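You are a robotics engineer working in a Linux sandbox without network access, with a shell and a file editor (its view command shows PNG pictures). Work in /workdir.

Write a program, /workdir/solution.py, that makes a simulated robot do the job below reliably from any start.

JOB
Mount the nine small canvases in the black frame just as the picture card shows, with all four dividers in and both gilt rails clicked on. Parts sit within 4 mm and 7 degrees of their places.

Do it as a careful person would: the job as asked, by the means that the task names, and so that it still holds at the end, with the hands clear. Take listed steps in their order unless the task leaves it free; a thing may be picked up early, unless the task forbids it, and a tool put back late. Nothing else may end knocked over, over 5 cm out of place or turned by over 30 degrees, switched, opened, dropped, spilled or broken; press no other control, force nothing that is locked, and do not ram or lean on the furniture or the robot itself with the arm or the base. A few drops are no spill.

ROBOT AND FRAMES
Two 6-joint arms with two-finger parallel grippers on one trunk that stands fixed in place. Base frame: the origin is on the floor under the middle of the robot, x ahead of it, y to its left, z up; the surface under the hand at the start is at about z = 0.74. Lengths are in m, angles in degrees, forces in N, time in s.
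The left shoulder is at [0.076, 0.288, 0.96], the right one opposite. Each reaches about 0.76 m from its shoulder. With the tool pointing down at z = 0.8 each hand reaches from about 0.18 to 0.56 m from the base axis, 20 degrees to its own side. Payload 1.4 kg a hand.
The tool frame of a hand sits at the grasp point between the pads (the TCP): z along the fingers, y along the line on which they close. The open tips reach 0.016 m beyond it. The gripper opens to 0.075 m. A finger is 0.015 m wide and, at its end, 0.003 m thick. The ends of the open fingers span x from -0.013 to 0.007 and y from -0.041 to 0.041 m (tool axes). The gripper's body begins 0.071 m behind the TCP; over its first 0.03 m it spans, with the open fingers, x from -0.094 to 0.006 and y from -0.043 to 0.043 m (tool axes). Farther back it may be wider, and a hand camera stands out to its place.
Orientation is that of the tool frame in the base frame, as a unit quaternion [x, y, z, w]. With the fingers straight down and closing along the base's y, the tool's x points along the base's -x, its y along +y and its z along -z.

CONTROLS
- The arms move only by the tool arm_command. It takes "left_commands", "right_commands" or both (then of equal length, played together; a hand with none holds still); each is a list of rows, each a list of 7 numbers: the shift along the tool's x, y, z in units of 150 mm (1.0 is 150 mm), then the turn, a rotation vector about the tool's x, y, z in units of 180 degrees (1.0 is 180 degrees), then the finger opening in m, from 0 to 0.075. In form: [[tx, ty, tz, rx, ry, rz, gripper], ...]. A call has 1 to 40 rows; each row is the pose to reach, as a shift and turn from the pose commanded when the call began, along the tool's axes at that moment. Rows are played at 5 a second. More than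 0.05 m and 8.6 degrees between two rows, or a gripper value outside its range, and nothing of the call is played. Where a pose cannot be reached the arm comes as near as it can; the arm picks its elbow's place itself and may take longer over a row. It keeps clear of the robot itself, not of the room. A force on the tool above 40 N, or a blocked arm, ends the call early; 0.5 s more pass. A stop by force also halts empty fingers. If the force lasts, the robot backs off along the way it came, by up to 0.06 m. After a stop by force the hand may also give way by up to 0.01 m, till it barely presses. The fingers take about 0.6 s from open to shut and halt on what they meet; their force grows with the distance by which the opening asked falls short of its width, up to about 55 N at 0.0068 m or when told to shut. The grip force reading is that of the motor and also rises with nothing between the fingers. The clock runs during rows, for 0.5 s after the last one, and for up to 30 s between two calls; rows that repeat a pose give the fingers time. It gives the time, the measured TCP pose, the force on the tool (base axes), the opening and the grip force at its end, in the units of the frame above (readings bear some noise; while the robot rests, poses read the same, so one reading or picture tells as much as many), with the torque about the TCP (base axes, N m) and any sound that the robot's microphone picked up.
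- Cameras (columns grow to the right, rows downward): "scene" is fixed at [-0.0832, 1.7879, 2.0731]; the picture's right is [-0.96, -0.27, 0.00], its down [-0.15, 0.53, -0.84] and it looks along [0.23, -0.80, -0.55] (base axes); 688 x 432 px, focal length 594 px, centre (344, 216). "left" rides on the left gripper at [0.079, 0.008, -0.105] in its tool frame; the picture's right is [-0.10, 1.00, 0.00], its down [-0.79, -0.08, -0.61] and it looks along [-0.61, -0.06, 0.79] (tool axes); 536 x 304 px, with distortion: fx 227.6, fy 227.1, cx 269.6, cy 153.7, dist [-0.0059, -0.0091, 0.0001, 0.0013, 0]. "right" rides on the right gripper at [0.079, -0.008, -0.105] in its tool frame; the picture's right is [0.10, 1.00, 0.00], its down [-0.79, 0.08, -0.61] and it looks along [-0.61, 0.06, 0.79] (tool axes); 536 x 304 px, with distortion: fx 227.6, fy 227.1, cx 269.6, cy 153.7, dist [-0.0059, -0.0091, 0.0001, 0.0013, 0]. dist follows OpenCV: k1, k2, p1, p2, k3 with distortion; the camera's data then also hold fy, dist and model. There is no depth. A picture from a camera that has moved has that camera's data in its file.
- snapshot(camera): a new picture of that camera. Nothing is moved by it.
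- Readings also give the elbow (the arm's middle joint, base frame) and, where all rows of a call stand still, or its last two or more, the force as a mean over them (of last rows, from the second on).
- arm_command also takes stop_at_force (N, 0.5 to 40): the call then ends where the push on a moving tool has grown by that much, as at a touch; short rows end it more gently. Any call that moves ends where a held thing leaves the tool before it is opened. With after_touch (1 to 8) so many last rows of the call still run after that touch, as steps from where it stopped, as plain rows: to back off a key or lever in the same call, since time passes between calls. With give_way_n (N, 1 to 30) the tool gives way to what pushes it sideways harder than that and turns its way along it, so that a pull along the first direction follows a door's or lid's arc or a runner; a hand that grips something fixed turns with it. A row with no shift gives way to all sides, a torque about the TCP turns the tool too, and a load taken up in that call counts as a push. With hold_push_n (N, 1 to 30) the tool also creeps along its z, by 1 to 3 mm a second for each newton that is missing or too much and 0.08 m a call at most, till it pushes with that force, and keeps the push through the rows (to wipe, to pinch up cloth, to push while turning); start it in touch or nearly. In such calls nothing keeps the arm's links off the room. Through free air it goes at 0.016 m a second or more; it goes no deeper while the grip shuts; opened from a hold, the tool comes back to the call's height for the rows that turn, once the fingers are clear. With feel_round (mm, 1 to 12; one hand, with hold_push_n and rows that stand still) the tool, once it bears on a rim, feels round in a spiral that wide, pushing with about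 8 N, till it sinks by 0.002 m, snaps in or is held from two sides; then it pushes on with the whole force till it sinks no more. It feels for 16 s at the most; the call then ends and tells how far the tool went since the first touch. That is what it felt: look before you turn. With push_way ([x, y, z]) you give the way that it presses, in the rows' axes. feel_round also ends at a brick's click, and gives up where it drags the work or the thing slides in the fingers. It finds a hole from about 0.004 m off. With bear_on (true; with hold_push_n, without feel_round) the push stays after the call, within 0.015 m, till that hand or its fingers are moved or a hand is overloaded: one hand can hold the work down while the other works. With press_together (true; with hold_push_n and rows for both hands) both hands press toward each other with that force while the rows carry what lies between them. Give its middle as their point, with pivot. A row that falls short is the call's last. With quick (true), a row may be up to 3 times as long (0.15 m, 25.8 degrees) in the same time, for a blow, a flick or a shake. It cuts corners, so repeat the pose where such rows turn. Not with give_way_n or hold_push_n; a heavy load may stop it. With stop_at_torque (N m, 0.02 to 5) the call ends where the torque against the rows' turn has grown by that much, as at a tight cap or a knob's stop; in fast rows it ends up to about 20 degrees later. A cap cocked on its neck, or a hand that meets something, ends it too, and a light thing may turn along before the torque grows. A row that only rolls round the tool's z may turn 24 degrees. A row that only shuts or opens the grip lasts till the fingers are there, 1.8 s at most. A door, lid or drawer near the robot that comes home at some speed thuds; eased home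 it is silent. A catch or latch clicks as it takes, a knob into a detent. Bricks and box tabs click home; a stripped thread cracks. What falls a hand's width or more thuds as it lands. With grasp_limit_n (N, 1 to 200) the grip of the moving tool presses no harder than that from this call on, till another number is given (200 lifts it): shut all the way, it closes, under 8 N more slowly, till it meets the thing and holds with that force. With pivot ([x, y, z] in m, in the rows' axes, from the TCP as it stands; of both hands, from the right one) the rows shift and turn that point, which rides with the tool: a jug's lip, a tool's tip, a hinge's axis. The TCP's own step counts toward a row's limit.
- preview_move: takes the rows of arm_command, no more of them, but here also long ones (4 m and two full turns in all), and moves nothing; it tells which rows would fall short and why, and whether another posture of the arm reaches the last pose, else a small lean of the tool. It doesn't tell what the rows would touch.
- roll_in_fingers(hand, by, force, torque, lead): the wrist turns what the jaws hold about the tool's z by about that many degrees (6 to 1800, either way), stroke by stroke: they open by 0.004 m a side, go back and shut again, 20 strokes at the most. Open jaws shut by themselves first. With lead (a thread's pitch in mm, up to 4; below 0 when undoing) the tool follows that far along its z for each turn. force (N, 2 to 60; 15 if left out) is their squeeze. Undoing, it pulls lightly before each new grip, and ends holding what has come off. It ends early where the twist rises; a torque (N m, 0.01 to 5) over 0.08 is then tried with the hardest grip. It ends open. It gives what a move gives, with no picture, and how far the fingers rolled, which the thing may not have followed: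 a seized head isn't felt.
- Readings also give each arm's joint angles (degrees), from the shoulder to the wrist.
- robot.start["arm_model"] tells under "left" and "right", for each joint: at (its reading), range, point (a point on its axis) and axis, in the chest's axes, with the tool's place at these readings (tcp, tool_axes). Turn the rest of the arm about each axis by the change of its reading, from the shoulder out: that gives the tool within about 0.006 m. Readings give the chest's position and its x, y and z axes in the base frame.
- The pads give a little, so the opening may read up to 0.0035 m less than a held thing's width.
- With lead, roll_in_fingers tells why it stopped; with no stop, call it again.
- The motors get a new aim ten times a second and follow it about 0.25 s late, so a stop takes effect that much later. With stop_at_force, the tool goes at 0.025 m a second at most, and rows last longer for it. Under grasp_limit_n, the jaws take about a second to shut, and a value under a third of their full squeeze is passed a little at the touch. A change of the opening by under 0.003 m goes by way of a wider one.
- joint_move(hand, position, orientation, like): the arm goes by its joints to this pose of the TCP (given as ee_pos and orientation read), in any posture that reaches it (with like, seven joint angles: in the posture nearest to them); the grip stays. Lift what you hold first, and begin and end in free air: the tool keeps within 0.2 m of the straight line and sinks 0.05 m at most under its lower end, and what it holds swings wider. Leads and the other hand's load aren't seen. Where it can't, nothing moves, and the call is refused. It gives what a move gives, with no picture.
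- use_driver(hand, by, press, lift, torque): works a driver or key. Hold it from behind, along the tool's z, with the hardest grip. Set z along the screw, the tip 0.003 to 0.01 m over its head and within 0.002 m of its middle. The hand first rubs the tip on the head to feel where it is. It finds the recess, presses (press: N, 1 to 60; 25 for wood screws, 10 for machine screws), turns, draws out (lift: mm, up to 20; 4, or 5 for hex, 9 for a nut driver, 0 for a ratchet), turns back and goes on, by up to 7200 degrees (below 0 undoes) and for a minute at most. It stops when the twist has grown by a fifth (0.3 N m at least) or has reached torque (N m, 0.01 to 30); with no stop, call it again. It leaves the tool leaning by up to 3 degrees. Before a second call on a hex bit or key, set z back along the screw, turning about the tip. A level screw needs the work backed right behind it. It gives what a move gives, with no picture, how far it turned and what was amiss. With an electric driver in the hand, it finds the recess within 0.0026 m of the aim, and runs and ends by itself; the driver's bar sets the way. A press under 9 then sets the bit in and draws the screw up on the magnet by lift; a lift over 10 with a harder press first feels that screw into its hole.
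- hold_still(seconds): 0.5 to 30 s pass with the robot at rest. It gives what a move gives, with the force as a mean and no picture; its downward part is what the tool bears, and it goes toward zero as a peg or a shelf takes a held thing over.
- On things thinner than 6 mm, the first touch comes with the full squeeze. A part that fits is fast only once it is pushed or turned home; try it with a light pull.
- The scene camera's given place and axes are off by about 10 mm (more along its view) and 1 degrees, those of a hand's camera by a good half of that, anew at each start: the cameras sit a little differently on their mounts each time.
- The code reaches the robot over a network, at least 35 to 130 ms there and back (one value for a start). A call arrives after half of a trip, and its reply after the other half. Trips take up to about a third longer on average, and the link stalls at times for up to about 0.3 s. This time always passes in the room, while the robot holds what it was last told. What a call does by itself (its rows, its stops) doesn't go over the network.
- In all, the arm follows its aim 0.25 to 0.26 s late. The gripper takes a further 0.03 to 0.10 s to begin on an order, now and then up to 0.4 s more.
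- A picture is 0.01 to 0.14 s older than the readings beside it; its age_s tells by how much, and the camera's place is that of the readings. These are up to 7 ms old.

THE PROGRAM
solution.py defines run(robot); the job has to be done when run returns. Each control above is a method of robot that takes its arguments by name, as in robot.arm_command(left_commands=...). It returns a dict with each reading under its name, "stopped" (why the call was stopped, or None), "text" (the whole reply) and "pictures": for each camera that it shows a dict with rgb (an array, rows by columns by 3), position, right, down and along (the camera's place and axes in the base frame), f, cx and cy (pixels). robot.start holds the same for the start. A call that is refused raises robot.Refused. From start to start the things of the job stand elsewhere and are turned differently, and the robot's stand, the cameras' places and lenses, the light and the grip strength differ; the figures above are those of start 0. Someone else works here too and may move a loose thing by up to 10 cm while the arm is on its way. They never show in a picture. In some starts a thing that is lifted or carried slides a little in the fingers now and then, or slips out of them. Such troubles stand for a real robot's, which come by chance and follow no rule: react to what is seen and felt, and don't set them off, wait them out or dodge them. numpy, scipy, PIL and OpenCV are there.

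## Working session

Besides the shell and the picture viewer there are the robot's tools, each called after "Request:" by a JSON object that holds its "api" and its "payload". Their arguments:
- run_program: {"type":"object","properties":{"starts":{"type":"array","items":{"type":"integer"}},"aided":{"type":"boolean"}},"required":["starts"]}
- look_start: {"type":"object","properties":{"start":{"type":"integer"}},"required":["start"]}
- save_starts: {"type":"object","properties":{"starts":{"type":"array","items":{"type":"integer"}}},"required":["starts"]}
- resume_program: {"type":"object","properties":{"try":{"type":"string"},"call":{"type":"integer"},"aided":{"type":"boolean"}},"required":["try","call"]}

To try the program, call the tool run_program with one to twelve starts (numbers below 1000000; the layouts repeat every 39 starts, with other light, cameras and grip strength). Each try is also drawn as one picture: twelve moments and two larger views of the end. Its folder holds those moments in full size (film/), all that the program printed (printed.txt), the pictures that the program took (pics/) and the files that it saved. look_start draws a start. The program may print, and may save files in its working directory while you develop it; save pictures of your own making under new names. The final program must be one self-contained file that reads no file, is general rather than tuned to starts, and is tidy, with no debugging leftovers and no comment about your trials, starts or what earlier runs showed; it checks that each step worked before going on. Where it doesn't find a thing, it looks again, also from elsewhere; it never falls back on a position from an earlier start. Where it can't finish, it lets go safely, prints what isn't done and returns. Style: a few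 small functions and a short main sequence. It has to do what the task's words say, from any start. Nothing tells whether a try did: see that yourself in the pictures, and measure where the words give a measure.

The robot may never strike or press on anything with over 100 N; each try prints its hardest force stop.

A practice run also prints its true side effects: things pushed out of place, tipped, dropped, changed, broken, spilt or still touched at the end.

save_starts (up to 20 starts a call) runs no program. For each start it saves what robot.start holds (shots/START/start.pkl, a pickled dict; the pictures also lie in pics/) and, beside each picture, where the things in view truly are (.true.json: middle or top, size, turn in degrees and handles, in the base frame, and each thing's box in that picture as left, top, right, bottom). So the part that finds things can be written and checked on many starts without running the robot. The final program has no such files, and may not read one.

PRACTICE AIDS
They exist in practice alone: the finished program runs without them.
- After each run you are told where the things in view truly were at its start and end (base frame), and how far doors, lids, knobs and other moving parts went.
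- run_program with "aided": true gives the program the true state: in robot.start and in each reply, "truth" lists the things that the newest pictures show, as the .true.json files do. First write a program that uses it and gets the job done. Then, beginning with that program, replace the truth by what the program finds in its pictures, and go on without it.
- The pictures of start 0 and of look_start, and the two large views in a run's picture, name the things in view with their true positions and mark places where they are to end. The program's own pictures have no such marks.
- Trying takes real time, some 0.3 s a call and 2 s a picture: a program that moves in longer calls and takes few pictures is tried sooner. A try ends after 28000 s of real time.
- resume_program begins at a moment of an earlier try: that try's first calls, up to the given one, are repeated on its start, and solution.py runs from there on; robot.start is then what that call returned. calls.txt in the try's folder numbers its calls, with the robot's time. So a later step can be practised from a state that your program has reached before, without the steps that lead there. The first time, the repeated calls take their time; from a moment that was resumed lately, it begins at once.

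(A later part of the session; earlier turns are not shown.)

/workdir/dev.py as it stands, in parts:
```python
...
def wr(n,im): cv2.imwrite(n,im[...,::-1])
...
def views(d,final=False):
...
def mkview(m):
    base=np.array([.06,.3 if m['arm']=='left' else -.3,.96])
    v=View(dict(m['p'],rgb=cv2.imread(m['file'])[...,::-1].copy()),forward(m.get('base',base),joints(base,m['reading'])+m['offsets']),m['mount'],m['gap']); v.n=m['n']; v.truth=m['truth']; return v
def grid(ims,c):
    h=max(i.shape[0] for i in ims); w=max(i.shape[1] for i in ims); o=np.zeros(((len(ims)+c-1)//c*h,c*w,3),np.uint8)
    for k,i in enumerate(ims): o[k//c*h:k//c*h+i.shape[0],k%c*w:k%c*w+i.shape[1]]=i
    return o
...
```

Request:
{"api": "run_program", "payload": {"starts": [23,0], "aided": true}}

```text
start 23: the program ran to its end; ended at 127 s after 78 calls; force stops 0; side effects: none; picture: runs/020_start23/film.png
truly, at the start (base frame, m): floater frame middle [0.388, -0.085, 0.751], turned -90.0 degrees; short divider middle [0.383, 0.218, 0.757], turned -91.0 degrees; long divider middle [0.382, 0.174, 0.757], turned -91.0 degrees; short divider middle [0.381, 0.13, 0.757], turned -91.0 degrees; long divider middle [0.38, 0.086, 0.757], turned -91.0 degrees; moon canvas middle [0.608, -0.274, 0.751], turned 115.0 degrees; cloud canvas middle [0.266, -0.512, 0.751], turned 58.0 degrees; bird canvas middle [0.4, -0.255, 0.751], turned 71.0 degrees; mountain canvas middle [0.47, -0.498, 0.751], turned -155.0 degrees; sun canvas middle [0.298, -0.27, 0.751], turned 18.0 degrees; barn canvas middle [0.406, -0.402, 0.751], turned -173.0 degrees; lake canvas middle [0.213, -0.305, 0.751], turned -142.0 degrees; tree canvas middle [0.513, -0.307, 0.751], turned 153.0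 degrees; field canvas middle [0.212, -0.201, 0.751], turned -126.0 degrees; gilt rail middle [0.369, 0.275, 0.747], turned -89.0 degrees; gilt rail middle [0.536, 0.375, 0.747], turned -104.0 degrees
truly, at the end (base frame, m): floater frame middle [0.388, -0.085, 0.751], turned -90.0 degrees; short divider middle [0.383, 0.218, 0.757], turned -91.0 degrees; long divider middle [0.382, 0.174, 0.757], turned -91.0 degrees; short divider middle [0.381, 0.13, 0.757], turned -91.0 degrees; long divider middle [0.38, 0.086, 0.757], turned -91.0 degrees; moon canvas middle [0.608, -0.274, 0.751], turned 115.0 degrees; cloud canvas middle [0.266, -0.512, 0.751], turned 58.0 degrees; bird canvas middle [0.4, -0.255, 0.751], turned 71.0 degrees; mountain canvas middle [0.47, -0.498, 0.751], turned -155.0 degrees; sun canvas middle [0.298, -0.27, 0.751], turned 18.0 degrees; barn canvas middle [0.406, -0.402, 0.751], turned -173.0 degrees; lake canvas middle [0.213, -0.305, 0.751], turned -142.0 degrees; tree canvas middle [0.513, -0.307, 0.751], turned 153.0 degrees; field canvas middle [0.212, -0.201, 0.751], turned -126.0 degrees; gilt rail middle [0.369, 0.275, 0.747], turned -89.0 degrees; gilt rail middle [0.536, 0.375, 0.747], turned -104.0 degrees
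FAILED ^
  File "/workdir/src/60_job.py", line 229, in plan
    frame = [(bench.frame, FRAME.half, FRAME.height)] * (part.pose[2, 3] < BENCH + 0.004)
            ~~~~~~~~~~~~~~~~~~~~~~~~~~~~~~~~~~~~~~~~~~^~~~~~~~~~~~~~~~~~~~~~~~~~~~~~~~~~~
TypeError: can't multiply sequence by non-int of type 'numpy.bool'

start 0: the program ran to its end; ended at 159 s after 89 calls; force stops 0; side effects: none; picture: runs/020_start0/film.png
truly, at the start (base frame, m): floater frame middle [0.464, -0.027, 0.751], turned -89.0 degrees; short divider middle [0.474, 0.272, 0.757], turned -90.0 degrees; long divider middle [0.474, 0.228, 0.757], turned -90.0 degrees; short divider middle [0.474, 0.184, 0.757], turned -90.0 degrees; long divider middle [0.474, 0.14, 0.757], turned -90.0 degrees; moon canvas middle [0.566, -0.335, 0.751], turned 4.0 degrees; cloud canvas middle [0.334, -0.335, 0.751], turned -126.0 degrees; bird canvas middle [0.547, -0.226, 0.751], turned 84.0 degrees; mountain canvas middle [0.694, -0.394, 0.751], turned -90.0 degrees; sun canvas middle [0.359, -0.222, 0.751], turned -156.0 degrees; lake canvas middle [0.597, -0.46, 0.751], turned -175.0 degrees; tree canvas middle [0.46, -0.473, 0.751], turned -71.0 degrees; field canvas middle [0.446, -0.248, 0.751], turned 35.0 degrees; gilt rail middle [0.385, 0.329, 0.747], turned -87.0 degrees; gilt rail middle [0.591, 0.388, 0.747], turned -136.0 degrees; rimmed roller middle [0.46, -0.61, 0.767], turned -90.0 degrees
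truly, at the end (base frame, m): floater frame middle [0.391, -0.026, 0.751], turned -87.0 degrees; short divider middle [0.474, 0.272, 0.757], turned -90.0 degrees; long divider middle [0.474, 0.228, 0.757], turned -90.0 degrees; short divider middle [0.474, 0.184, 0.757], turned -90.0 degrees; long divider middle [0.474, 0.14, 0.757], turned -90.0 degrees; moon canvas middle [0.566, -0.335, 0.751], turned 4.0 degrees; cloud canvas middle [0.334, -0.335, 0.751], turned -126.0 degrees; bird canvas middle [0.547, -0.226, 0.751], turned 84.0 degrees; mountain canvas middle [0.694, -0.394, 0.751], turned -90.0 degrees; sun canvas middle [0.359, -0.222, 0.751], turned -156.0 degrees; barn canvas middle [0.745, -0.273, 0.751], turned 155.0 degrees; lake canvas middle [0.597, -0.46, 0.751], turned -175.0 degrees; tree canvas middle [0.46, -0.473, 0.751], turned -71.0 degrees; field canvas middle [0.446, -0.248, 0.751], turned 35.0 degrees; gilt rail middle [0.385, 0.329, 0.747], turned -87.0 degrees; gilt rail middle [0.591, 0.388, 0.747], turned -136.0 degrees
FAILED ^
  File "/workdir/src/60_job.py", line 229, in plan
    frame = [(bench.frame, FRAME.half, FRAME.height)] * (part.pose[2, 3] < BENCH + 0.004)
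            ~~~~~~~~~~~~~~~~~~~~~~~~~~~~~~~~~~~~~~~~~~^~~~~~~~~~~~~~~~~~~~~~~~~~~~~~~~~~~
TypeError: can't multiply sequence by non-int of type 'numpy.bool'
```

```bash
cd /workdir; cat runs/020_start23/log.txt | cut -c1-220; cat runs/020_start0/log.txt | cut -c1-220; sed -i 's/\* (part.pose\[2, 3\] < BENCH + 0.004)/if part.pose[2, 3] < BENCH + 0.004 else []/' src/60_job.py; grep -n "if part.pose\[2, 3\] < BENCH + 0.004" src/60_job.py; tail -5 runs/020_start0/calls.txt
```

```text
calibrate left 8 1.18 [-0.    0.17  0.28 -1.06 -0.26 -2.96] [388.63 -87.42 740.     0.     0.   -89.96]
calibrate right 8 0.70 [-0.    0.21 -0.33 -1.3   0.15 -5.07] [388.04 -84.63 740.     0.     0.   -89.68]
card [ 0.94  0.95 -0.58  0.93  0.88  0.92  0.94  0.94  0.69] [-0.09  0.23 -0.58 -0.02  0.1   0.05  0.21 -0.02  0.66]
  seen short divider 0.95 [380. 128. 751.  89.] err [  2.  -1.  -1. 180.]
  seen short divider 0.93 [382. 216. 751.  89.] err [  2.  -1.  -1. 180.]
  seen long divider 1.00 [381. 172. 752.  89.] err [  2.  -1.  -0. 180.]
  seen long divider 1.00 [379.  84. 751.  89.] err [  2.  -1.  -1. 180.]
  seen moon canvas 0.95 [ 616. -278.  735.  116.] err [-8. -6. -5.  1.]
  seen cloud canvas 0.99 [ 262. -516.  739.   59.] err [-6.  1. -1.  1.]
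  seen bird canvas 0.89 [ 401. -255.  737.   72.] err [ 1. -1. -3.  1.]
  seen mountain canvas 0.97 [ 472. -502.  738. -155.] err [-0.  5. -2. -0.]
  seen sun canvas 0.90 [ 296. -273.  738.   18.] err [-3. -2. -2. -0.]
  seen barn canvas 0.94 [ 407. -405.  733. -173.] err [-1.  3. -7. -0.]
  seen lake canvas 0.88 [ 210. -314.  733. -142.] err [ 8.  5. -7. -0.]
  seen tree canvas 0.89 [ 515. -306.  736.  154.] err [-1. -2. -4.  1.]
  seen field canvas 0.85 [ 206. -202.  736. -126.] err [ 4. -4. -4.  0.]
  seen gilt rail 0.99 [369. 274. 737.  91.] err [  1.  -0.  -3. 180.]
  seen gilt rail 0.99 [537. 379. 736.  76.] err [  -4.    0.   -4. -180.]
Traceback (most recent call last):
  File "<string>", line 69, in run
  File "/workdir/src/60_job.py", line 312, in run
    mount(bench, part)
    ~~~~~^^^^^^^^^^^^^
  File "/workdir/src/60_job.py", line 236, in mount
    cost, arm, grip, target, final = plan(bench, part, [bench.frame @ T for T in goals(bench, part)], bench.free_spots(part))
                                     ~~~~^^^^^^^^^^^^^^^^^^^^^^^^^^^^^^^^^^^^^^^^^^^^^^^^^^^^^^^^^^^^^^^^^^^^^^^^^^^^^^^^^^^^
  File "/workdir/src/60_job.py", line 229, in plan
    frame = [(bench.frame, FRAME.half, FRAME.height)] * (part.pose[2, 3] < BENCH + 0.004)
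            ~~~~~~~~~~~~~~~~~~~~~~~~~~~~~~~~~~~~~~~~~~^~~~~~~~~~~~~~~~~~~~~~~~~~~~~~~~~~~
TypeError: can't multiply sequence by non-int of type 'numpy.bool'

END cpu 17
calibrate left 8 0.99 [ 0.    0.15  0.18 -1.8   0.96 -3.25] [464.81 -27.14 740.     0.     0.   -88.48]
calibrate right 8 0.93 [ 0.    0.64 -0.47 -0.27 -0.89  4.86] [467.98 -23.9  740.     0.     0.   -88.83]
card [0.91 0.93 0.61 0.93 0.86 0.91 0.92 0.92 0.71] [-0.17  0.22  0.06  0.    0.09  0.04  0.24  0.    0.67]
  seen short divider 0.94 [470. 183. 750.  90.] err [  1.  -4.  -2. 180.]
  seen short divider 0.91 [471. 271. 750.  90.] err [  1.  -3.  -2. 180.]
  seen long divider 1.00 [471. 227. 751.  90.] err [  1.  -3.  -1. 180.]
  seen long divider 0.86 [470. 139. 752.  90.] err [  1.  -4.   0. 180.]
  seen moon canvas 0.93 [ 569. -336.  733.    2.] err [ 3. -2. -7. -2.]
  seen cloud canvas 0.97 [ 334. -333.  737. -127.] err [-1. -1. -3. -1.]
  seen bird canvas 0.88 [ 552. -226.  736.   84.] err [ 0. -5. -4.  0.]
  seen mountain canvas 0.94 [ 703. -398.  734.  -91.] err [ 4.  9. -6. -1.]
  seen sun canvas 0.93 [ 361. -223.  738. -156.] err [-2.  2. -2. -0.]
  seen barn canvas 0.86 [ 751. -274.  737.  155.] err [-6. -2. -3. -0.]
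  seen lake canvas 0.91 [ 603. -463.  734. -175.] err [-6.  4. -6.  0.]
  seen tree canvas 0.91 [ 462. -474.  739.  -71.] err [ 1.  1. -1.  0.]
  seen field canvas 0.87 [ 449. -248.  734.   35.] err [ 2. -1. -6. -0.]
  seen gilt rail 0.88 [381. 333. 740.  93.] err [  -4.   -4.    0. -180.]
  located gilt rail [585.94 374.54 748.67  -0.86  -0.3   39.42] 0.62
  seen gilt rail 0.62 [586. 375. 749.  39.] err [ 13.   6.   9. 175.]
DRAW [467.98 -23.9  740.     0.     0.   -88.83] [380.   -23.9  740.     0.     0.   -88.83] []
    frame 0.82 [ 2.85 -4.08 -0.73 -0.12  0.08  0.25]
    frame 0.87 [ 1.53  5.3  -0.26 -0.45 -0.3   0.89]
Traceback (most recent call last):
  File "<string>", line 69, in run
  File "/workdir/src/60_job.py", line 312, in run
    mount(bench, part)
    ~~~~~^^^^^^^^^^^^^
  File "/workdir/src/60_job.py", line 236, in mount
    cost, arm, grip, target, final = plan(bench, part, [bench.frame @ T for T in goals(bench, part)], bench.free_spots(part))
                                     ~~~~^^^^^^^^^^^^^^^^^^^^^^^^^^^^^^^^^^^^^^^^^^^^^^^^^^^^^^^^^^^^^^^^^^^^^^^^^^^^^^^^^^^^
  File "/workdir/src/60_job.py", line 229, in plan
    frame = [(bench.frame, FRAME.half, FRAME.height)] * (part.pose[2, 3] < BENCH + 0.004)
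            ~~~~~~~~~~~~~~~~~~~~~~~~~~~~~~~~~~~~~~~~~~^~~~~~~~~~~~~~~~~~~~~~~~~~~~~~~~~~~
TypeError: can't multiply sequence by non-int of type 'numpy.bool'

END cpu 16
229:    frame = [(bench.frame, FRAME.half, FRAME.height)] if part.pose[2, 3] < BENCH + 0.004 else []
85 149.4 s arm_command
86 155.4 s arm_command
87 157.0 s arm_command
88 158.6 s arm_command
89 158.7 s snapshot
```

Request:
{"api": "run_program", "payload": {"starts": [23,0], "aided": true}}

```text
start 23: the program ran to its end; ended at 1087 s after 527 calls; force stops 0; side effects: none; picture: runs/021_start23/film.png
truly, at the start (base frame, m): floater frame middle [0.388, -0.085, 0.751], turned -90.0 degrees; short divider middle [0.383, 0.218, 0.757], turned -91.0 degrees; long divider middle [0.382, 0.174, 0.757], turned -91.0 degrees; short divider middle [0.381, 0.13, 0.757], turned -91.0 degrees; long divider middle [0.38, 0.086, 0.757], turned -91.0 degrees; moon canvas middle [0.608, -0.274, 0.751], turned 115.0 degrees; cloud canvas middle [0.266, -0.512, 0.751], turned 58.0 degrees; bird canvas middle [0.4, -0.255, 0.751], turned 71.0 degrees; mountain canvas middle [0.47, -0.498, 0.751], turned -155.0 degrees; sun canvas middle [0.298, -0.27, 0.751], turned 18.0 degrees; barn canvas middle [0.406, -0.402, 0.751], turned -173.0 degrees; lake canvas middle [0.213, -0.305, 0.751], turned -142.0 degrees; tree canvas middle [0.513, -0.307, 0.751], turned 153.0 degrees; field canvas middle [0.212, -0.201, 0.751], turned -126.0 degrees; gilt rail middle [0.369, 0.275, 0.747], turned -89.0 degrees; gilt rail middle [0.536, 0.375, 0.747], turned -104.0 degrees
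truly, at the end (base frame, m): floater frame middle [0.401, -0.07, 0.751], turned -88.0 degrees; short divider middle [0.402, -0.103, 0.751], turned -88.0 degrees; long divider middle [0.434, -0.069, 0.751], turned -178.0 degrees; short divider middle [0.399, -0.038, 0.751], turned -88.0 degrees; long divider middle [0.368, -0.072, 0.751], turned -178.0 degrees; moon canvas middle [0.608, -0.274, 0.751], turned 115.0 degrees; cloud canvas middle [0.266, -0.512, 0.751], turned 58.0 degrees; bird canvas middle [0.4, -0.255, 0.751], turned 71.0 degrees; mountain canvas middle [0.47, -0.498, 0.751], turned -155.0 degrees; sun canvas middle [0.298, -0.27, 0.751], turned 18.0 degrees; barn canvas middle [0.406, -0.402, 0.751], turned -173.0 degrees; lake canvas middle [0.332, -0.007, 0.757], turned -88.0 degrees; tree canvas middle [0.513, -0.307, 0.751], turned 153.0 degrees; field canvas middle [0.212, -0.201, 0.751], turned -126.0 degrees; gilt rail middle [0.369, 0.275, 0.747], turned -89.0 degrees; gilt rail middle [0.611, 0.336, 0.747], turned -103.0 degrees
FAILED g>", line 69, in run
  File "/workdir/src/60_job.py", line 312, in run
    mount(bench, part)
    ~~~~~^^^^^^^^^^^^^
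  File "/workdir/src/60_job.py", line 260, in mount
    raise Trouble(f'a {part.shape.name} does not go into its place')
<run_path>.Trouble: a field canvas does not go into its place

start 0: the program ran to its end; ended at 595 s after 278 calls; force stops 0; side effects: none; picture: runs/021_start0/film.png
truly, at the start (base frame, m): floater frame middle [0.464, -0.027, 0.751], turned -89.0 degrees; short divider middle [0.474, 0.272, 0.757], turned -90.0 degrees; long divider middle [0.474, 0.228, 0.757], turned -90.0 degrees; short divider middle [0.474, 0.184, 0.757], turned -90.0 degrees; long divider middle [0.474, 0.14, 0.757], turned -90.0 degrees; moon canvas middle [0.566, -0.335, 0.751], turned 4.0 degrees; cloud canvas middle [0.334, -0.335, 0.751], turned -126.0 degrees; bird canvas middle [0.547, -0.226, 0.751], turned 84.0 degrees; mountain canvas middle [0.694, -0.394, 0.751], turned -90.0 degrees; sun canvas middle [0.359, -0.222, 0.751], turned -156.0 degrees; lake canvas middle [0.597, -0.46, 0.751], turned -175.0 degrees; tree canvas middle [0.46, -0.473, 0.751], turned -71.0 degrees; field canvas middle [0.446, -0.248, 0.751], turned 35.0 degrees; gilt rail middle [0.385, 0.329, 0.747], turned -87.0 degrees; gilt rail middle [0.591, 0.388, 0.747], turned -136.0 degrees; rimmed roller middle [0.46, -0.61, 0.767], turned -90.0 degrees
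truly, at the end (base frame, m): floater frame middle [0.389, -0.021, 0.751], turned -88.0 degrees; short divider middle [0.389, -0.054, 0.751], turned -88.0 degrees; long divider middle [0.353, -0.022, 0.754], turned -180.0 degrees; short divider middle [0.387, 0.012, 0.751], turned -89.0 degrees; long divider middle [0.471, 0.14, 0.757], turned -90.0 degrees; moon canvas middle [0.566, -0.335, 0.751], turned 4.0 degrees; cloud canvas middle [0.334, -0.335, 0.751], turned -126.0 degrees; bird canvas middle [0.547, -0.226, 0.751], turned 84.0 degrees; mountain canvas middle [0.694, -0.394, 0.751], turned -90.0 degrees; sun canvas middle [0.359, -0.222, 0.751], turned -156.0 degrees; barn canvas middle [0.745, -0.273, 0.751], turned 155.0 degrees; lake canvas middle [0.597, -0.46, 0.751], turned -175.0 degrees; tree canvas middle [0.46, -0.473, 0.751], turned -71.0 degrees; field canvas middle [0.446, -0.248, 0.751], turned 35.0 degrees; gilt rail middle [0.376, 0.319, 0.747], turned -86.0 degrees; gilt rail middle [0.591, 0.388, 0.747], turned -136.0 degrees
FAILED >", line 69, in run
  File "/workdir/src/60_job.py", line 312, in run
    mount(bench, part)
    ~~~~~^^^^^^^^^^^^^
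  File "/workdir/src/60_job.py", line 260, in mount
    raise Trouble(f'a {part.shape.name} does not go into its place')
<run_path>.Trouble: a white divider does not go into its place
```

```bash
cd /workdir; tail -n +19 runs/021_start23/log.txt | cut -c1-170 | head -210
```

```text
106 PLAN grey divider 0.5 left side 0 lean 0 [379.47 127.89 750.55  88.54] [388.28 -52.24 746.    90.  ] True
    loose 0.95 [ 0.39 -1.   -1.05 -0.22  0.23 -0.04] n 37
    at 0.64 [ 2.28  1.93 -0.86 -0.04  0.14  0.45] n 38
    held 0.79 [-1.96  1.64 -0.09 -0.13 -0.01  0.57] n 39
    frame 0.94 [ 2.98 -1.25  0.08  0.13 -0.47 -0.27]
    held 0.85 [-0.11  0.03 -0.03 -0.02 -0.   -0.1 ] n 40
   line up 0 [ 2.93 -4.89 30.78  9.94 -0.29  0.18]
    frame 0.89 [-0.22  0.42  0.42  0.15  0.02  0.13]
    held 0.67 [ 0.36 -0.54 -0.03  0.07 -0.01  0.14] n 41
   line up 1 [ 0.05 -0.28 -0.02  0.32  0.08  0.09]
    frame 0.89 [-1.43 -0.18 -0.47 -0.2   0.03  0.  ]
   stroke 0 [-0.19  0.87 -3.92  3.51  6.93  0.56]  TRUE(0 1 z 0..1 yaw 0) n 42
    frame 0.93 [-0.71  0.68  0.44 -0.14  0.41  0.01]
   sits 0.96 [0.69 0.8  0.02] obl 0.46 TRUE(0 0 z 0..0 yaw 0) n 43
    frame 0.83 [ 1.4  -2.14 -0.55  0.25 -0.16 -0.41]
   sits 0.98 [1.08 1.48 0.03] obl -0.47 TRUE(0 0 z 0..0 yaw 0) n 44
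174 PLAN grey divider 1.3 left side -90 lean 8 [381.74 215.88 750.59  88.56] [ 385.48 -120.24  746.     89.46] True
    loose 0.00 [ 3.91  0.37 -0.67 -0.18  0.08  0.31] n 45
  located grey divider [295.79 220.57 767.1   -0.11  -0.04  88.79] 0.57
180 PLAN grey divider 4.9 left side -90 lean 8 [295.79 220.57 767.1   88.79] [ 385.48 -120.24  746.     89.46] True
    loose 0.61 [ 1.14  1.46 -0.4  -0.13  0.31  0.27] n 47
    at 0.40 [ 1.1   0.18 -0.31 -0.71 -0.43 -0.  ] n 48
  TROUBLE the grey divider is not in the fingers
  located grey divider [382.13 219.37 750.57   0.15   0.17  88.59] 0.97
198 PLAN grey divider 1.5 left side -90 lean 8 [382.13 219.37 750.57  88.59] [ 385.48 -120.24  746.     89.46] True
    loose 0.87 [ 0.47 -0.05 -0.58 -0.26  0.31  0.37] n 51
    at 0.62 [-1.24 -0.54  1.11 -0.4  -0.5  -0.08] n 52
    held 0.65 [ 0.17 -0.11  0.01  0.   -0.01  0.01] n 53
    frame 0.93 [ 0.82  0.44  0.74  0.   -0.68  0.11]
    held 0.94 [-0.01 -0.24 -0.06  0.01  0.05 -0.22] n 54
   line up 0 [ -3.82  -0.09  28.88   0.12 -10.44  -0.42]
    frame 0.89 [-0.78  0.84  0.24  0.   -0.1   0.23]
    held 0.90 [ 0.02  0.29  0.02 -0.02 -0.03  0.26] n 55
   line up 1 [-0.23  0.96 -0.93  0.04 -0.14  0.05]
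    frame 0.87 [ 0.29 -0.41 -0.33 -0.07  0.05 -0.07]
    held 0.94 [-0.12 -0.04  0.02 -0.02 -0.1  -0.05] n 56
   line up 2 [-0.14 -0.29  0.43 -0.27  0.05  0.04]
    frame 0.90 [-1.97 -0.23 -0.25  0.05  0.08 -0.37]
   stroke 0 [ 0.22 -1.08 -2.96 -3.44  2.87  0.03]  TRUE(0 0 z 0..0 yaw 0) n 57
    frame 0.91 [-1.52  2.35 -0.22 -0.11  0.36  0.16]
   sits 0.96 [0.96 0.08 0.02] obl 0.49 TRUE(0 -1 z 0..0 yaw 0) n 58
    frame 0.92 [ 2.95 -1.67  2.15  0.23 -0.63 -0.56]
   sits 0.97 [1.06 0.27 0.01] obl -0.21 TRUE(0 -1 z 0..0 yaw 0) n 59
256 PLAN white divider 0.0 left side 0 lean 0 [378.27  83.71 751.3   88.56] [354.09 -86.33 748.04  -1.05] True
    loose 0.92 [ 2.28 -0.01  0.09 -0.16  0.01  0.44] n 60
    at 0.72 [ 0.12  1.06 -0.12 -0.22  0.58 -0.18] n 61
    held 0.94 [-0.13  1.01 -0.03 -0.08  0.08  0.11] n 62
    frame 0.91 [-1.43 -1.02 -1.74 -0.31  0.87  0.15]
    held 0.98 [-0.15 -0.06 -0.   -0.07  0.04 -0.09] n 63
   line up 0 [ 1.82 -4.13 36.82  9.29 -0.59 -0.04]
    frame 0.87 [-0.46  0.77 -0.2   0.03 -0.21  0.22]
    held 0.98 [ 0.67 -0.03  0.    0.04  0.07  0.59] n 64
   line up 1 [ 0.83 -1.37  2.86  0.28  0.01  0.36]
    frame 0.87 [-0.12 -0.11 -0.18  0.06  0.01  0.03]
    held 1.00 [0.38 0.01 0.01 0.05 0.09 0.38] n 65
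   line up 2 [ 0.81 -1.17  1.93 -0.32  0.01  0.45]
    frame 0.90 [-0.56  0.36 -0.27  0.04  0.03 -0.06]
    held 1.00 [-0.    0.    0.01  0.05  0.09  0.01] n 66
   line up 3 [ 0.13 -1.54  1.79 -0.22 -0.07  0.03]
    frame 0.88 [-0.14 -0.94 -1.06  0.03  0.64 -0.08]
   stroke 0 [ 0.58 -3.97  5.72 -1.99  7.47  0.36]  TRUE(0 -5 z 4..5 yaw 0) n 67
    frame 0.89 [-0.16  1.    1.32 -0.09 -0.57  0.19]
    held 0.98 [-0.42  0.    0.01  0.02 -0.   -0.11] n 68
   line up 0 [-0.8  -0.83  0.56  1.03 -0.23 -0.55]
    frame 0.90 [ 0.14  0.44 -0.6  -0.14 -0.04  0.01]
    held 1.00 [0.14 0.   0.01 0.03 0.   0.13] n 69
   line up 1 [ 0.32 -1.08  1.49 -0.23 -0.29  0.14]
    frame 0.89 [-0.21  0.11 -0.15  0.06  0.04 -0.03]
    held 1.00 [0.08 0.   0.01 0.03 0.   0.07] n 70
   line up 2 [ 0.24 -1.04  1.26 -0.16  0.34  0.14]
    frame 0.89 [-0.19  0.22 -0.19  0.06  0.1  -0.02]
    held 1.00 [0.02 0.   0.01 0.03 0.   0.03] n 71
   line up 3 [ 0.34 -1.08  1.23 -0.14 -0.01  0.17]
    frame 0.86 [-0.18 -0.43 -0.77 -0.03  0.43 -0.14]
   stroke 1 [ 0.62 -3.31  5.99 -3.14  0.75  0.19]  TRUE(1 -5 z 4..5 yaw 0) n 72
   set down [ 0.73 -0.22  1.14 -0.2  -0.12  0.25]
434 PLAN white divider 0.1 left side 0 lean 0 [492.88 300.35 740.    44.48] [354.56 -83.37 744.33  -0.78] True
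    loose 0.89 [-0.66  1.54 -0.25 -0.    0.01 -2.11] n 73
    at 1.00 [-2.49 -1.   -0.19  0.21  0.04 -0.4 ] n 74
    held 1.00 [ 2.31 -1.17  0.02  0.09  0.14 -0.22] n 75
    frame 0.34 [-8.94  4.17  0.66 -0.37 -0.33  0.59]
  frame again 0.74
    frame 0.89 [ 2.37 -3.68  2.33  0.59  0.14 -0.13]
    held 0.92 [ 0.03 -0.13 -0.   -0.01  0.08 -0.01] n 78
   line up 0 [ 5.66  4.56 36.79  0.09  0.9   0.61]
    frame 0.95 [-0.6  -0.6   1.01 -0.04 -0.04  0.14]
    held 0.95 [ 0.15  0.09 -0.01 -0.02  0.11  0.24] n 79
   line up 1 [ 0.37 -0.21 -1.39  0.06  0.08  0.14]
   set down [ 1.15 -0.44  3.25 -0.42 -0.25  0.06]
131 PLAN white divider 0.0 right side 0 lean 0 [292.71 -76.35 756.05   0.5 ] [368.99 -75.15 746.63   0.28] True
    loose 0.98 [0.14 5.46 0.52 0.41 0.01 0.35] n 80
    at 0.94 [ 0.98 -1.33  0.53  0.71 -0.09 -0.13] n 81
    held 0.87 [-0.3  -1.75 -0.05  0.1  -0.   -0.14] n 82
    frame 0.94 [-2.8   2.33 -1.11 -0.43  0.26  0.01]
    held 0.87 [-0.31 -0.08 -0.    0.02 -0.    0.19] n 83
   line up 0 [ -4.37   1.03  35.81 -10.15  -0.19  -0.  ]
    frame 0.95 [-0.45 -0.33 -0.19  0.08  0.11 -0.05]
    held 1.00 [-0.02  0.91  0.03 -0.09 -0.01  0.04] n 84
   line up 1 [ 0.5   0.6   1.99 -0.11  0.03 -0.07]
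    frame 0.94 [-0.73 -0.52 -0.   -0.13  0.17  0.17]
    held 1.00 [ 0.93 -0.02  0.01 -0.03  0.   -0.71] n 85
   line up 2 [ 1.58 -1.19 -1.65 -0.33  0.04 -0.94]
    frame 0.94 [-1.38 -0.21  0.35  0.08  0.04  0.72]
    held 1.00 [ 0.36 -0.01  0.01 -0.03  0.   -0.33] n 86
   line up 3 [ 1.27 -1.11 -1.3   0.02 -0.28 -0.74]
    frame 0.86 [-0.51 -2.4  -0.01 -0.09 -0.7   1.16]
   stroke 0 [ 0.6   2.01  0.05  0.16  7.7  -1.24]  TRUE(-0 0 z 0..1 yaw 0) n 87
    frame 0.87 [-0.82  0.68  0.06 -0.01  0.53 -0.23]
   sits 0.73 [0.76 1.54 0.02] obl 0.37 TRUE(1 0 z 0..0 yaw 0) n 88
    frame 0.89 [ 2.52 -0.05 -0.19  0.04 -0.49 -0.2 ]
   sits 0.67 [0.73 0.5  0.02] obl -0.47 TRUE(1 0 z 0..0 yaw 0) n 89
479 PLAN white divider 0.5 left side -90 lean 8 [380.27 171.61 751.63  88.51] [434.54 -69.76 745.79   1.86] True
    loose 1.00 [ 2.27  0.73 -0.26 -0.2   0.05  0.37] n 90
    at 0.79 [ 0.24  1.06  1.06 -0.28 -0.47  0.3 ] n 91
    held 1.00 [ 0.01  0.59 -0.01 -0.04  0.01  0.61] n 92
    frame 0.91 [ 2.44 -0.23 -0.79 -0.17  0.02 -0.32]
    held 1.00 [ 0.13 -0.2  -0.01 -0.06 -0.08 -0.12] n 93
   line up 0 [ 5.04  3.87 36.31 -0.02  9.57  0.63]
    frame 0.81 [-0.96  0.6   1.08 -0.09 -0.1   0.17]
    held 1.00 [-0.11 -0.17 -0.01 -0.06 -0.09 -0.13] n 94
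   line up 1 [-0.62 -1.01  0.39 -0.01 -0.06 -0.17]
    frame 0.82 [ 0.2  -0.33  0.06  0.04 -0.02  0.08]
    held 1.00 [ 0.03 -0.1  -0.   -0.05 -0.06 -0.09] n 95
   line up 2 [ 0.33 -0.31  0.32 -0.12  0.13 -0.02]
    frame 0.88 [-0.69 -0.52 -0.63  0.2  -0.08  0.05]
   stroke 0 [-0.21  0.03 -0.38  2.42  0.94  0.31]  TRUE(0 -0 z 0..0 yaw 0) n 96
    frame 0.81 [-1.32 -0.53 -1.5   0.08  0.21  0.07]
   sits 0.73 [0.17 0.31 0.03] obl 0.49 TRUE(0 -0 z 0..0 yaw 0) n 97
    frame 0.90 [ 2.41  0.47  1.59  0.5  -0.16  0.09]
   sits 0.69 [0.59 0.57 0.02] obl -0.55 TRUE(0 -0 z 0..0 yaw 0) n 98
579 PLAN lake canvas 5.6 right side 180 lean 13 [ 208.43 -313.56  733.78 -142.4 ] [ 268. -420.  740. -148.] False
    loose 0.87 [-5.23 -4.59  4.66  0.01 -0.37  0.51] n 99
    at 0.63 [ 1.65 -0.78  1.11 -0.02  0.47  0.05] n 100
    held 0.92 [-0.33 -0.35 -1.56 -0.08  0.15  0.31] n 101
   set down [-0.78 -0.51  0.03 -0.12  0.28  0.16]
677 PLAN lake canvas 0.0 right side 0 lean 0 [ 268.29 -419.26  740.   -147.84] [332.79  -9.28 744.74 -88.  ] True
    loose 0.84 [-1.36  2.17 -3.45 -0.06  0.04 -1.02] n 102
    at 0.81 [-0.65 -0.42 -0.11  0.1   0.04 -0.15] n 103
    held 0.92 [-0.09  0.37 -0.32 -0.03 -0.11 -0.02] n 104
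    frame 0.91 [-4.82 -0.54  1.84 -0.56  0.53  0.23]
    held 0.78 [ 0.1  -0.08  0.07 -0.1  -0.14  0.06] n 105
   line up 0 [ 5.39 -0.22 29.22  0.39 -0.44  0.14]
    frame 0.87 [ 0.7   0.06  0.   -0.01 -0.05 -0.12]
    held 0.72 [-0.11 -0.02  0.32  0.01  0.45  0.17] n 106
   line up 1 [-1.43  0.72  1.54  0.07  0.7   0.28]
    frame 0.87 [ 0.18 -0.14  0.   -0.04  0.05 -0.12]
    held 0.71 [ 0.13  0.06  0.26  0.12  0.   -0.06] n 107
   line up 2 [-0.11 -0.21 -0.2  -0.   -0.08  0.09]
    frame 0.83 [ 1.52 -0.08 -0.36  0.2  -0.    0.16]
   stroke 0 [-1.45  0.35 -1.09 -0.13  0.32  0.02]  TRUE(1 0 z 0..1 yaw 0) n 108
    frame 0.87 [-0.6   1.06  0.11  0.01  0.17 -0.03]
   sits 0.98 [0.39 0.12 0.97] obl 0.53 TRUE(1 -1 z 0..0 yaw 0) n 109
730 PLAN field canvas 4.3 right side 90 lean 13 [ 206.59 -202.49  734.47 -125.72] [ 337.82 -138.35  746.48  -87.89] True
    loose 0.34 [-2.58  1.7   3.44  0.17 -0.43 -0.38] n 110
  located field canvas [ 206.27 -203.34  736.8    -0.21    0.79 -125.81] 0.88
756 PLAN field canvas 4.3 right side 90 lean 13 [ 206.27 -203.34  736.8  -125.81] [ 337.82 -138.35  746.48  -87.89] True
    loose 0.00 False n 117
  located field canvas [ 206.11 -203.77  736.94   -0.37    0.94 -125.88] 0.89
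781 PLAN field canvas 4.3 right side 90 lean 13 [ 206.11 -203.77  736.94 -125.88] [ 337.82 -138.35  746.48  -87.89] True
    loose 0.40 [-3.85  1.01  1.49  0.18 -0.24 -0.04] n 124
  located field canvas [ 206.2  -203.69  736.83   -0.31    0.83 -125.68] 0.88
806 PLAN field canvas 4.3 right side 90 lean 13 [ 206.2  -203.69  736.83 -125.68] [ 337.82 -138.35  746.48  -87.89] True
    loose 0.40 [-3.93  0.78  1.34 -0.06 -0.31 -0.13] n 131
  located field canvas [ 207.24 -203.33  737.12   -0.24    0.82 -125.95] 0.89
832 PLAN field canvas 4.3 right side 90 lean 13 [ 207.24 -203.33  737.12 -125.95] [ 337.82 -138.35  746.48  -87.89] True
    loose 0.41 [-3.16  0.32  1.42  0.02 -0.29  0.02] n 138
  located field canvas [ 206.21 -203.58  736.89   -0.41    0.93 -125.79] 0.88
857 PLAN field canvas 4.3 right side 90 lean 13 [ 206.21 -203.58  736.89 -125.79] [ 337.82 -138.35  746.48  -87.89] True
    loose 0.00 False n 145
  located field canvas [ 206.67 -203.51  736.59   -0.24    0.82 -125.89] 0.88
883 PLAN field canvas 4.3 right side 90 lean 13 [ 206.67 -203.51  736.59 -125.89] [ 337.82 -138.35  746.48  -87.89] True
    loose 0.00 False n 152
  located field canvas [ 206.49 -203.8   737.18   -0.25    0.92 -125.85] 0.89
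909 PLAN field canvas 4.3 right side 90 lean 13 [ 206.49 -203.8   737.18 -125.85] [ 337.82 -138.35  746.48  -87.89] True
    loose 0.39 [-4.14  0.63  1.06  0.12 -0.4   0.03] n 159
  located field canvas [ 206.31 -203.3   736.95   -0.23    0.88 -125.87] 0.88
934 PLAN field canvas 4.3 right side 90 lean 13 [ 206.31 -203.3   736.95 -125.87] [ 337.82 -138.35  746.48  -87.89] True
    loose 0.00 False n 166
  located field canvas [ 206.71 -203.69  737.31   -0.18    0.9  -125.73] 0.89
960 PLAN field canvas 4.3 right side 90 lean 13 [ 206.71 -203.69  737.31 -125.73] [ 337.82 -138.35  746.48  -87.89] True
    loose 0.00 False n 173
  located field canvas [ 206.26 -203.12  736.71   -0.25    0.83 -125.75] 0.88
985 PLAN field canvas 4.3 right side 90 lean 13 [ 206.26 -203.12  736.71 -125.75] [ 337.82 -138.35  746.48  -87.89] True
    loose 0.00 False n 180
  located field canvas [ 205.89 -203.78  737.3    -0.24    0.97 -125.64] 0.89
1010 PLAN field canvas 4.3 right side 90 lean 13 [ 205.89 -203.78  737.3  -125.64] [ 337.82 -138.35  746.48  -87.89] True
    loose 0.38 [-4.14  1.    1.41  0.05 -0.36 -0.24] n 187
  located field canvas [ 206.45 -203.16  736.73   -0.26    0.84 -125.76] 0.88
1036 PLAN field canvas 4.3 right side 90 lean 13 [ 206.45 -203.16  736.73 -125.76] [ 337.82 -138.35  746.48  -87.89] True
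    loose 0.00 False n 194
  located field canvas [ 206.34 -203.38  737.09   -0.22    0.81 -125.67] 0.89
1061 PLAN field canvas 4.3 right side 90 lean 13 [ 206.34 -203.38  737.09 -125.67] [ 337.82 -138.35  746.48  -87.89] True
    loose 0.00 False n 201
  located field canvas [ 206.44 -203.66  737.47   -0.29    0.9  -125.84] 0.89
Traceback (most recent call last):
  File "<string>", line 69, in run
  File "/workdir/src/60_job.py", line 312, in run
    mount(bench, part)
    ~~~~~^^^^^^^^^^^^^
  File "/workdir/src/60_job.py", line 260, in mount
    raise Trouble(f'a {part.shape.name} does not go into its place')
<run_path>.Trouble: a field canvas does not go into its place

END cpu 130
```

```bash
cd /workdir; cat > pv.py <<'E'
exec(open('dev.py').read())
import sys
d=glob.glob('runs/'+sys.argv[1])[0]; V=views(d); K=1.5 if len(sys.argv)<9 else 1
ims=[]
for k in sys.argv[2:]:
    im=cv2.resize(mkview(V[int(k)]).picture['rgb'],None,fx=K,fy=K,interpolation=cv2.INTER_CUBIC); im=(255*(im/255.)**.7).astype(np.uint8)
    cv2.putText(im,k+' '+V[int(k)]['tag'],(4,14),0,.5,(255,255,0)); ims.append(im)
wr('v/a.png',grid(ims,2 if K>1 else 3))
E
python3 pv.py 021_start23 45 46 110 117 111 112; tail -n +21 runs/021_start0/log.txt | grep -v "frame 0.[6-9]\|held [01].[06-9]" | cut -c1-150 | head -90
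```

```text
158 PLAN grey divider 0.7 left side 0 lean 0 [470.13 182.9  749.89  89.86] [388.8    5.59 745.39  92.76] True
    loose 0.00 [ 3.28 -3.36 -0.98 -0.31  0.13  0.09] n 40
  located grey divider [473.63 185.05 751.17   0.07   0.46  90.11] 0.70
162 PLAN grey divider 0.0 left side 0 lean 0 [473.63 185.05 751.17  90.11] [388.8    5.59 745.39  92.76] True
    loose 0.95 [ 1.7  -0.18 -2.87 -0.37  0.27  0.04] n 42
    at 0.40 [-0.59  0.09  0.39 -0.09  0.68 -0.12] n 43
   line up 0 [-1.37 -3.25 31.02 10.15  0.19 -0.51]
    held 0.51 [0.72 0.06 0.01 0.03 0.   0.97] n 46
   line up 1 [ 1.02 -0.14 -6.17 -0.36 -0.04  1.21]
    held 0.56 [ 1.63 -0.02  0.01  0.05  0.01  1.1 ] n 47
   line up 2 [ 0.65 -0.01 -0.29 -0.08  0.39  0.99]
   line up 3 [-0.73 -0.02 -0.43 -0.1   0.39  0.27]
   stroke 0 [-0.92 -0.91 -0.59  1.89  7.1   0.47]  TRUE(-1 -2 z 0..10 yaw -2) n 49
   sits 0.90 [0.82 0.1  0.04] obl 0.49 TRUE(1 -1 z 0..0 yaw -1) n 50
   sits 0.97 [0.8  1.1  0.02] obl -0.51 TRUE(1 -1 z 0..0 yaw -1) n 51
242 PLAN grey divider 1.0 left side -90 lean 8 [470.1  270.47 749.72  90.  ] [391.25 -60.4  748.01  92.43] True
    loose 0.00 [ 4.82 -1.29  0.11 -0.29  0.03 -0.36] n 52
  located grey divider [470.82 276.58 750.79   0.29   0.2   89.97] 0.75
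248 PLAN grey divider 0.4 left side -90 lean 8 [470.82 276.58 750.79  89.97] [391.25 -60.4  748.01  92.43] True
    loose 0.92 [ 0.6  -0.36 -1.89  0.    0.37 -0.05] n 54
    at 0.71 [-0.05 -1.76  0.13 -0.33 -0.03 -0.24] n 55
   line up 0 [ -2.95   0.75  29.92   0.61 -10.15  -0.17]
   line up 1 [ 0.5  -0.03  0.18 -0.01  0.04 -0.07]
   stroke 0 [ 0.48 -1.25 -3.16 -3.46  3.23 -0.07]  TRUE(-0 -1 z 0..0 yaw 0) n 59
   sits 0.95 [0.3  0.29 0.06] obl 0.48 TRUE(-1 -1 z 0..0 yaw 0) n 60
   sits 0.98 [0.69 0.08 0.02] obl -0.38 TRUE(-1 -1 z 0..0 yaw 0) n 61
299 PLAN white divider 0.4 left side 0 lean 0 [470.27 226.59 750.45  89.74] [356.09 -28.65 747.7    2.13] True
    loose 0.92 [ 5.07 -0.08 -0.1  -0.08  0.    0.06] n 62
    at 0.71 [ 0.15  1.35 -0.14  0.36 -0.09  0.18] n 63
   line up 0 [-0.79 -6.91 36.29  9.4   0.22  0.87]
   line up 1 [ 0.71 -0.41  2.08 -0.22  0.02  0.33]
   line up 2 [ 0.41 -0.77  1.86 -0.17  0.19  0.2 ]
   line up 3 [ 0.26 -1.4   1.63 -0.01  0.    0.06]
   stroke 0 [ 0.72 -3.42  3.31  0.85  6.07  0.31]  TRUE(-0 -4 z 4..6 yaw 0) n 69
   line up 0 [-0.72 -0.03  0.47  0.71 -0.47 -0.4 ]
   line up 1 [0.21 0.02 0.71 0.06 0.32 0.27]
   stroke 1 [ 0.61 -2.97  4.39 -1.25  4.9   0.13]  TRUE(-0 -4 z 4..5 yaw 0) n 72
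   set down [ 7.62  5.33  7.69  1.8  -1.79  0.14]
136 PLAN white divider 3.0 right side 90 lean 24 [324.2  265.52 740.     2.76] [358.55 -24.08 745.09   2.69] True
    loose 0.85 [-11.13  -5.83   0.63   0.8    0.     5.34] n 73
440 PLAN white divider 3.1 right side 90 lean 24 [313.36 259.16 740.63   8.1 ] [358.55 -24.08 745.09   2.69] True
    loose 0.87 [ 1.5  -0.34  0.71  0.73  0.08 -0.14] n 74
    at 0.78 [-0.74  0.21  1.66  0.08 -1.83  0.15] n 75
   line up 0 [-1.31 -6.36 28.93 -0.51 10.19  1.61]
   line up 1 [-0.71 -0.38 -0.45 -0.08  0.    0.22]
   line up 2 [ 0.7   0.22 -0.21  0.02 -0.15 -0.12]
   line up 3 [-0.47  0.03 -0.4   0.02 -0.03  0.12]
   stroke 0 [ 0.74  3.98  0.21 -0.39  0.34  0.11]  TRUE(-2 0 z 5..6 yaw -1) n 81
   sits 0.68 [6.14 2.25 0.02] obl 0.49 TRUE(-3 0 z 0..6 yaw -2) n 82
428 PLAN white divider 0.0 left side 0 lean 0 [355.31 -17.2  746.66   1.37] [357.6  -16.78 745.75   1.48] True
    loose 0.00 [ -2.36 -12.79  -0.38  -0.07   0.    -1.51] n 83
  located white divider [361.34 -30.35 739.18  -0.14   0.13   0.78] 0.84
508 PLAN white divider 15.6 right side 0 lean 0 [361.34 -30.35 739.18   0.78] [357.6  -16.78 745.75   1.48] True
    loose 0.00 [-6.39  0.19  1.13  0.12  0.02 -0.47] n 85
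  located white divider [278.49 131.68 767.13   0.12   0.03  -0.46] 0.46
523 PLAN white divider 1.5 left side 0 lean 0 [278.49 131.68 767.13  -0.46] [357.6  -16.78 745.75   1.48] True
    loose 0.00 [ 0.16 24.72 -0.02  0.    0.    0.38] n 87
  located white divider [353.31 -25.31 739.79  -0.18   0.08  -0.06] 0.99
537 PLAN white divider 15.0 right side 0 lean 0 [353.31 -25.31 739.79  -0.06] [357.6  -16.78 745.75   1.48] True
    loose 0.00 [1.79 0.27 0.41 0.29 0.   0.33] n 89
  located white divider [364.11  -5.3  739.07  -0.1    0.1    0.03] 0.70
559 PLAN white divider 15.8 right side 0 lean 0 [364.11  -5.3  739.07   0.03] [357.6  -16.78 745.75   1.48] True
    loose 0.00 [ 9.16  0.1  -0.   -0.    0.   -0.56] n 91
  located white divider [361.95  -5.17 739.13  -0.05   0.07   0.41] 0.70
564 PLAN white divider 15.8 right side 0 lean 0 [361.95  -5.17 739.13   0.41] [357.6  -16.78 745.75   1.48] True
    loose 0.00 [-7.33  0.38  1.03  0.44  0.01 -0.18] n 93
  located white divider [363.81  -6.57 739.2   -0.1    0.08   0.04] 0.70
570 PLAN white divider 15.7 right side 0 lean 0 [363.81  -6.57 739.2    0.04] [357.6  -16.78 745.75   1.48] True
    loose 0.00 [ 8.93  0.12 -0.   -0.    0.   -0.47] n 95
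  located white divider [363.05  -6.36 738.98  -0.07   0.06   0.05] 0.69
575 PLAN white divider 16.0 right side 0 lean 0 [363.05  -6.36 738.98   0.05] [357.6  -16.78 745.75   1.48] True
    loose 0.00 [-8.32  0.23  1.05  0.21  0.01  0.17] n 97
  located white divider [363.09  -7.01 739.11  -0.03   0.07   0.12] 0.70
580 PLAN white divider 15.9 right side 0 lean 0 [363.09  -7.01 739.11   0.12] [357.6  -16.78 745.75   1.48] True
    loose 0.00 [-8.33  0.3   0.94  0.24  0.01  0.16] n 99
  located white divider [363.28  -6.83 738.91  -0.12   0.06  -0.05] 0.71
585 PLAN white divider 16.0 right side 0 lean 0 [363.28  -6.83 738.91  -0.05] [357.6  -16.78 745.75   1.48] True
    loose 0.00 [ 9.76  0.12 -0.   -0.    0.   -0.44] n 101
  located white divider [362.81  -7.61 739.12  -0.07   0.06  -0.01] 0.69
590 PLAN white divider 15.8 right side 0 lean 0 [362.81  -7.61 739.12  -0.01] [357.6  -16.78 745.75   1.48] True
    loose 0.00 [-8.12  0.28  1.    0.42  0.01  0.29] n 103
  located white divider [363.07  -6.45 739.2   -0.07   0.07   0.1 ] 0.69
Traceback (most recent call last):
  File "<string>", line 69, in run
  File "/workdir/src/60_job.py", line 312, in run
    mount(bench, part)
    ~~~~~^^^^^^^^^^^^^
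  File "/workdir/src/60_job.py", line 260, in mount
    raise Trouble(f'a {part.shape.name} does not go into its place')
<run_path>.Trouble: a white divider does not go into its place
```

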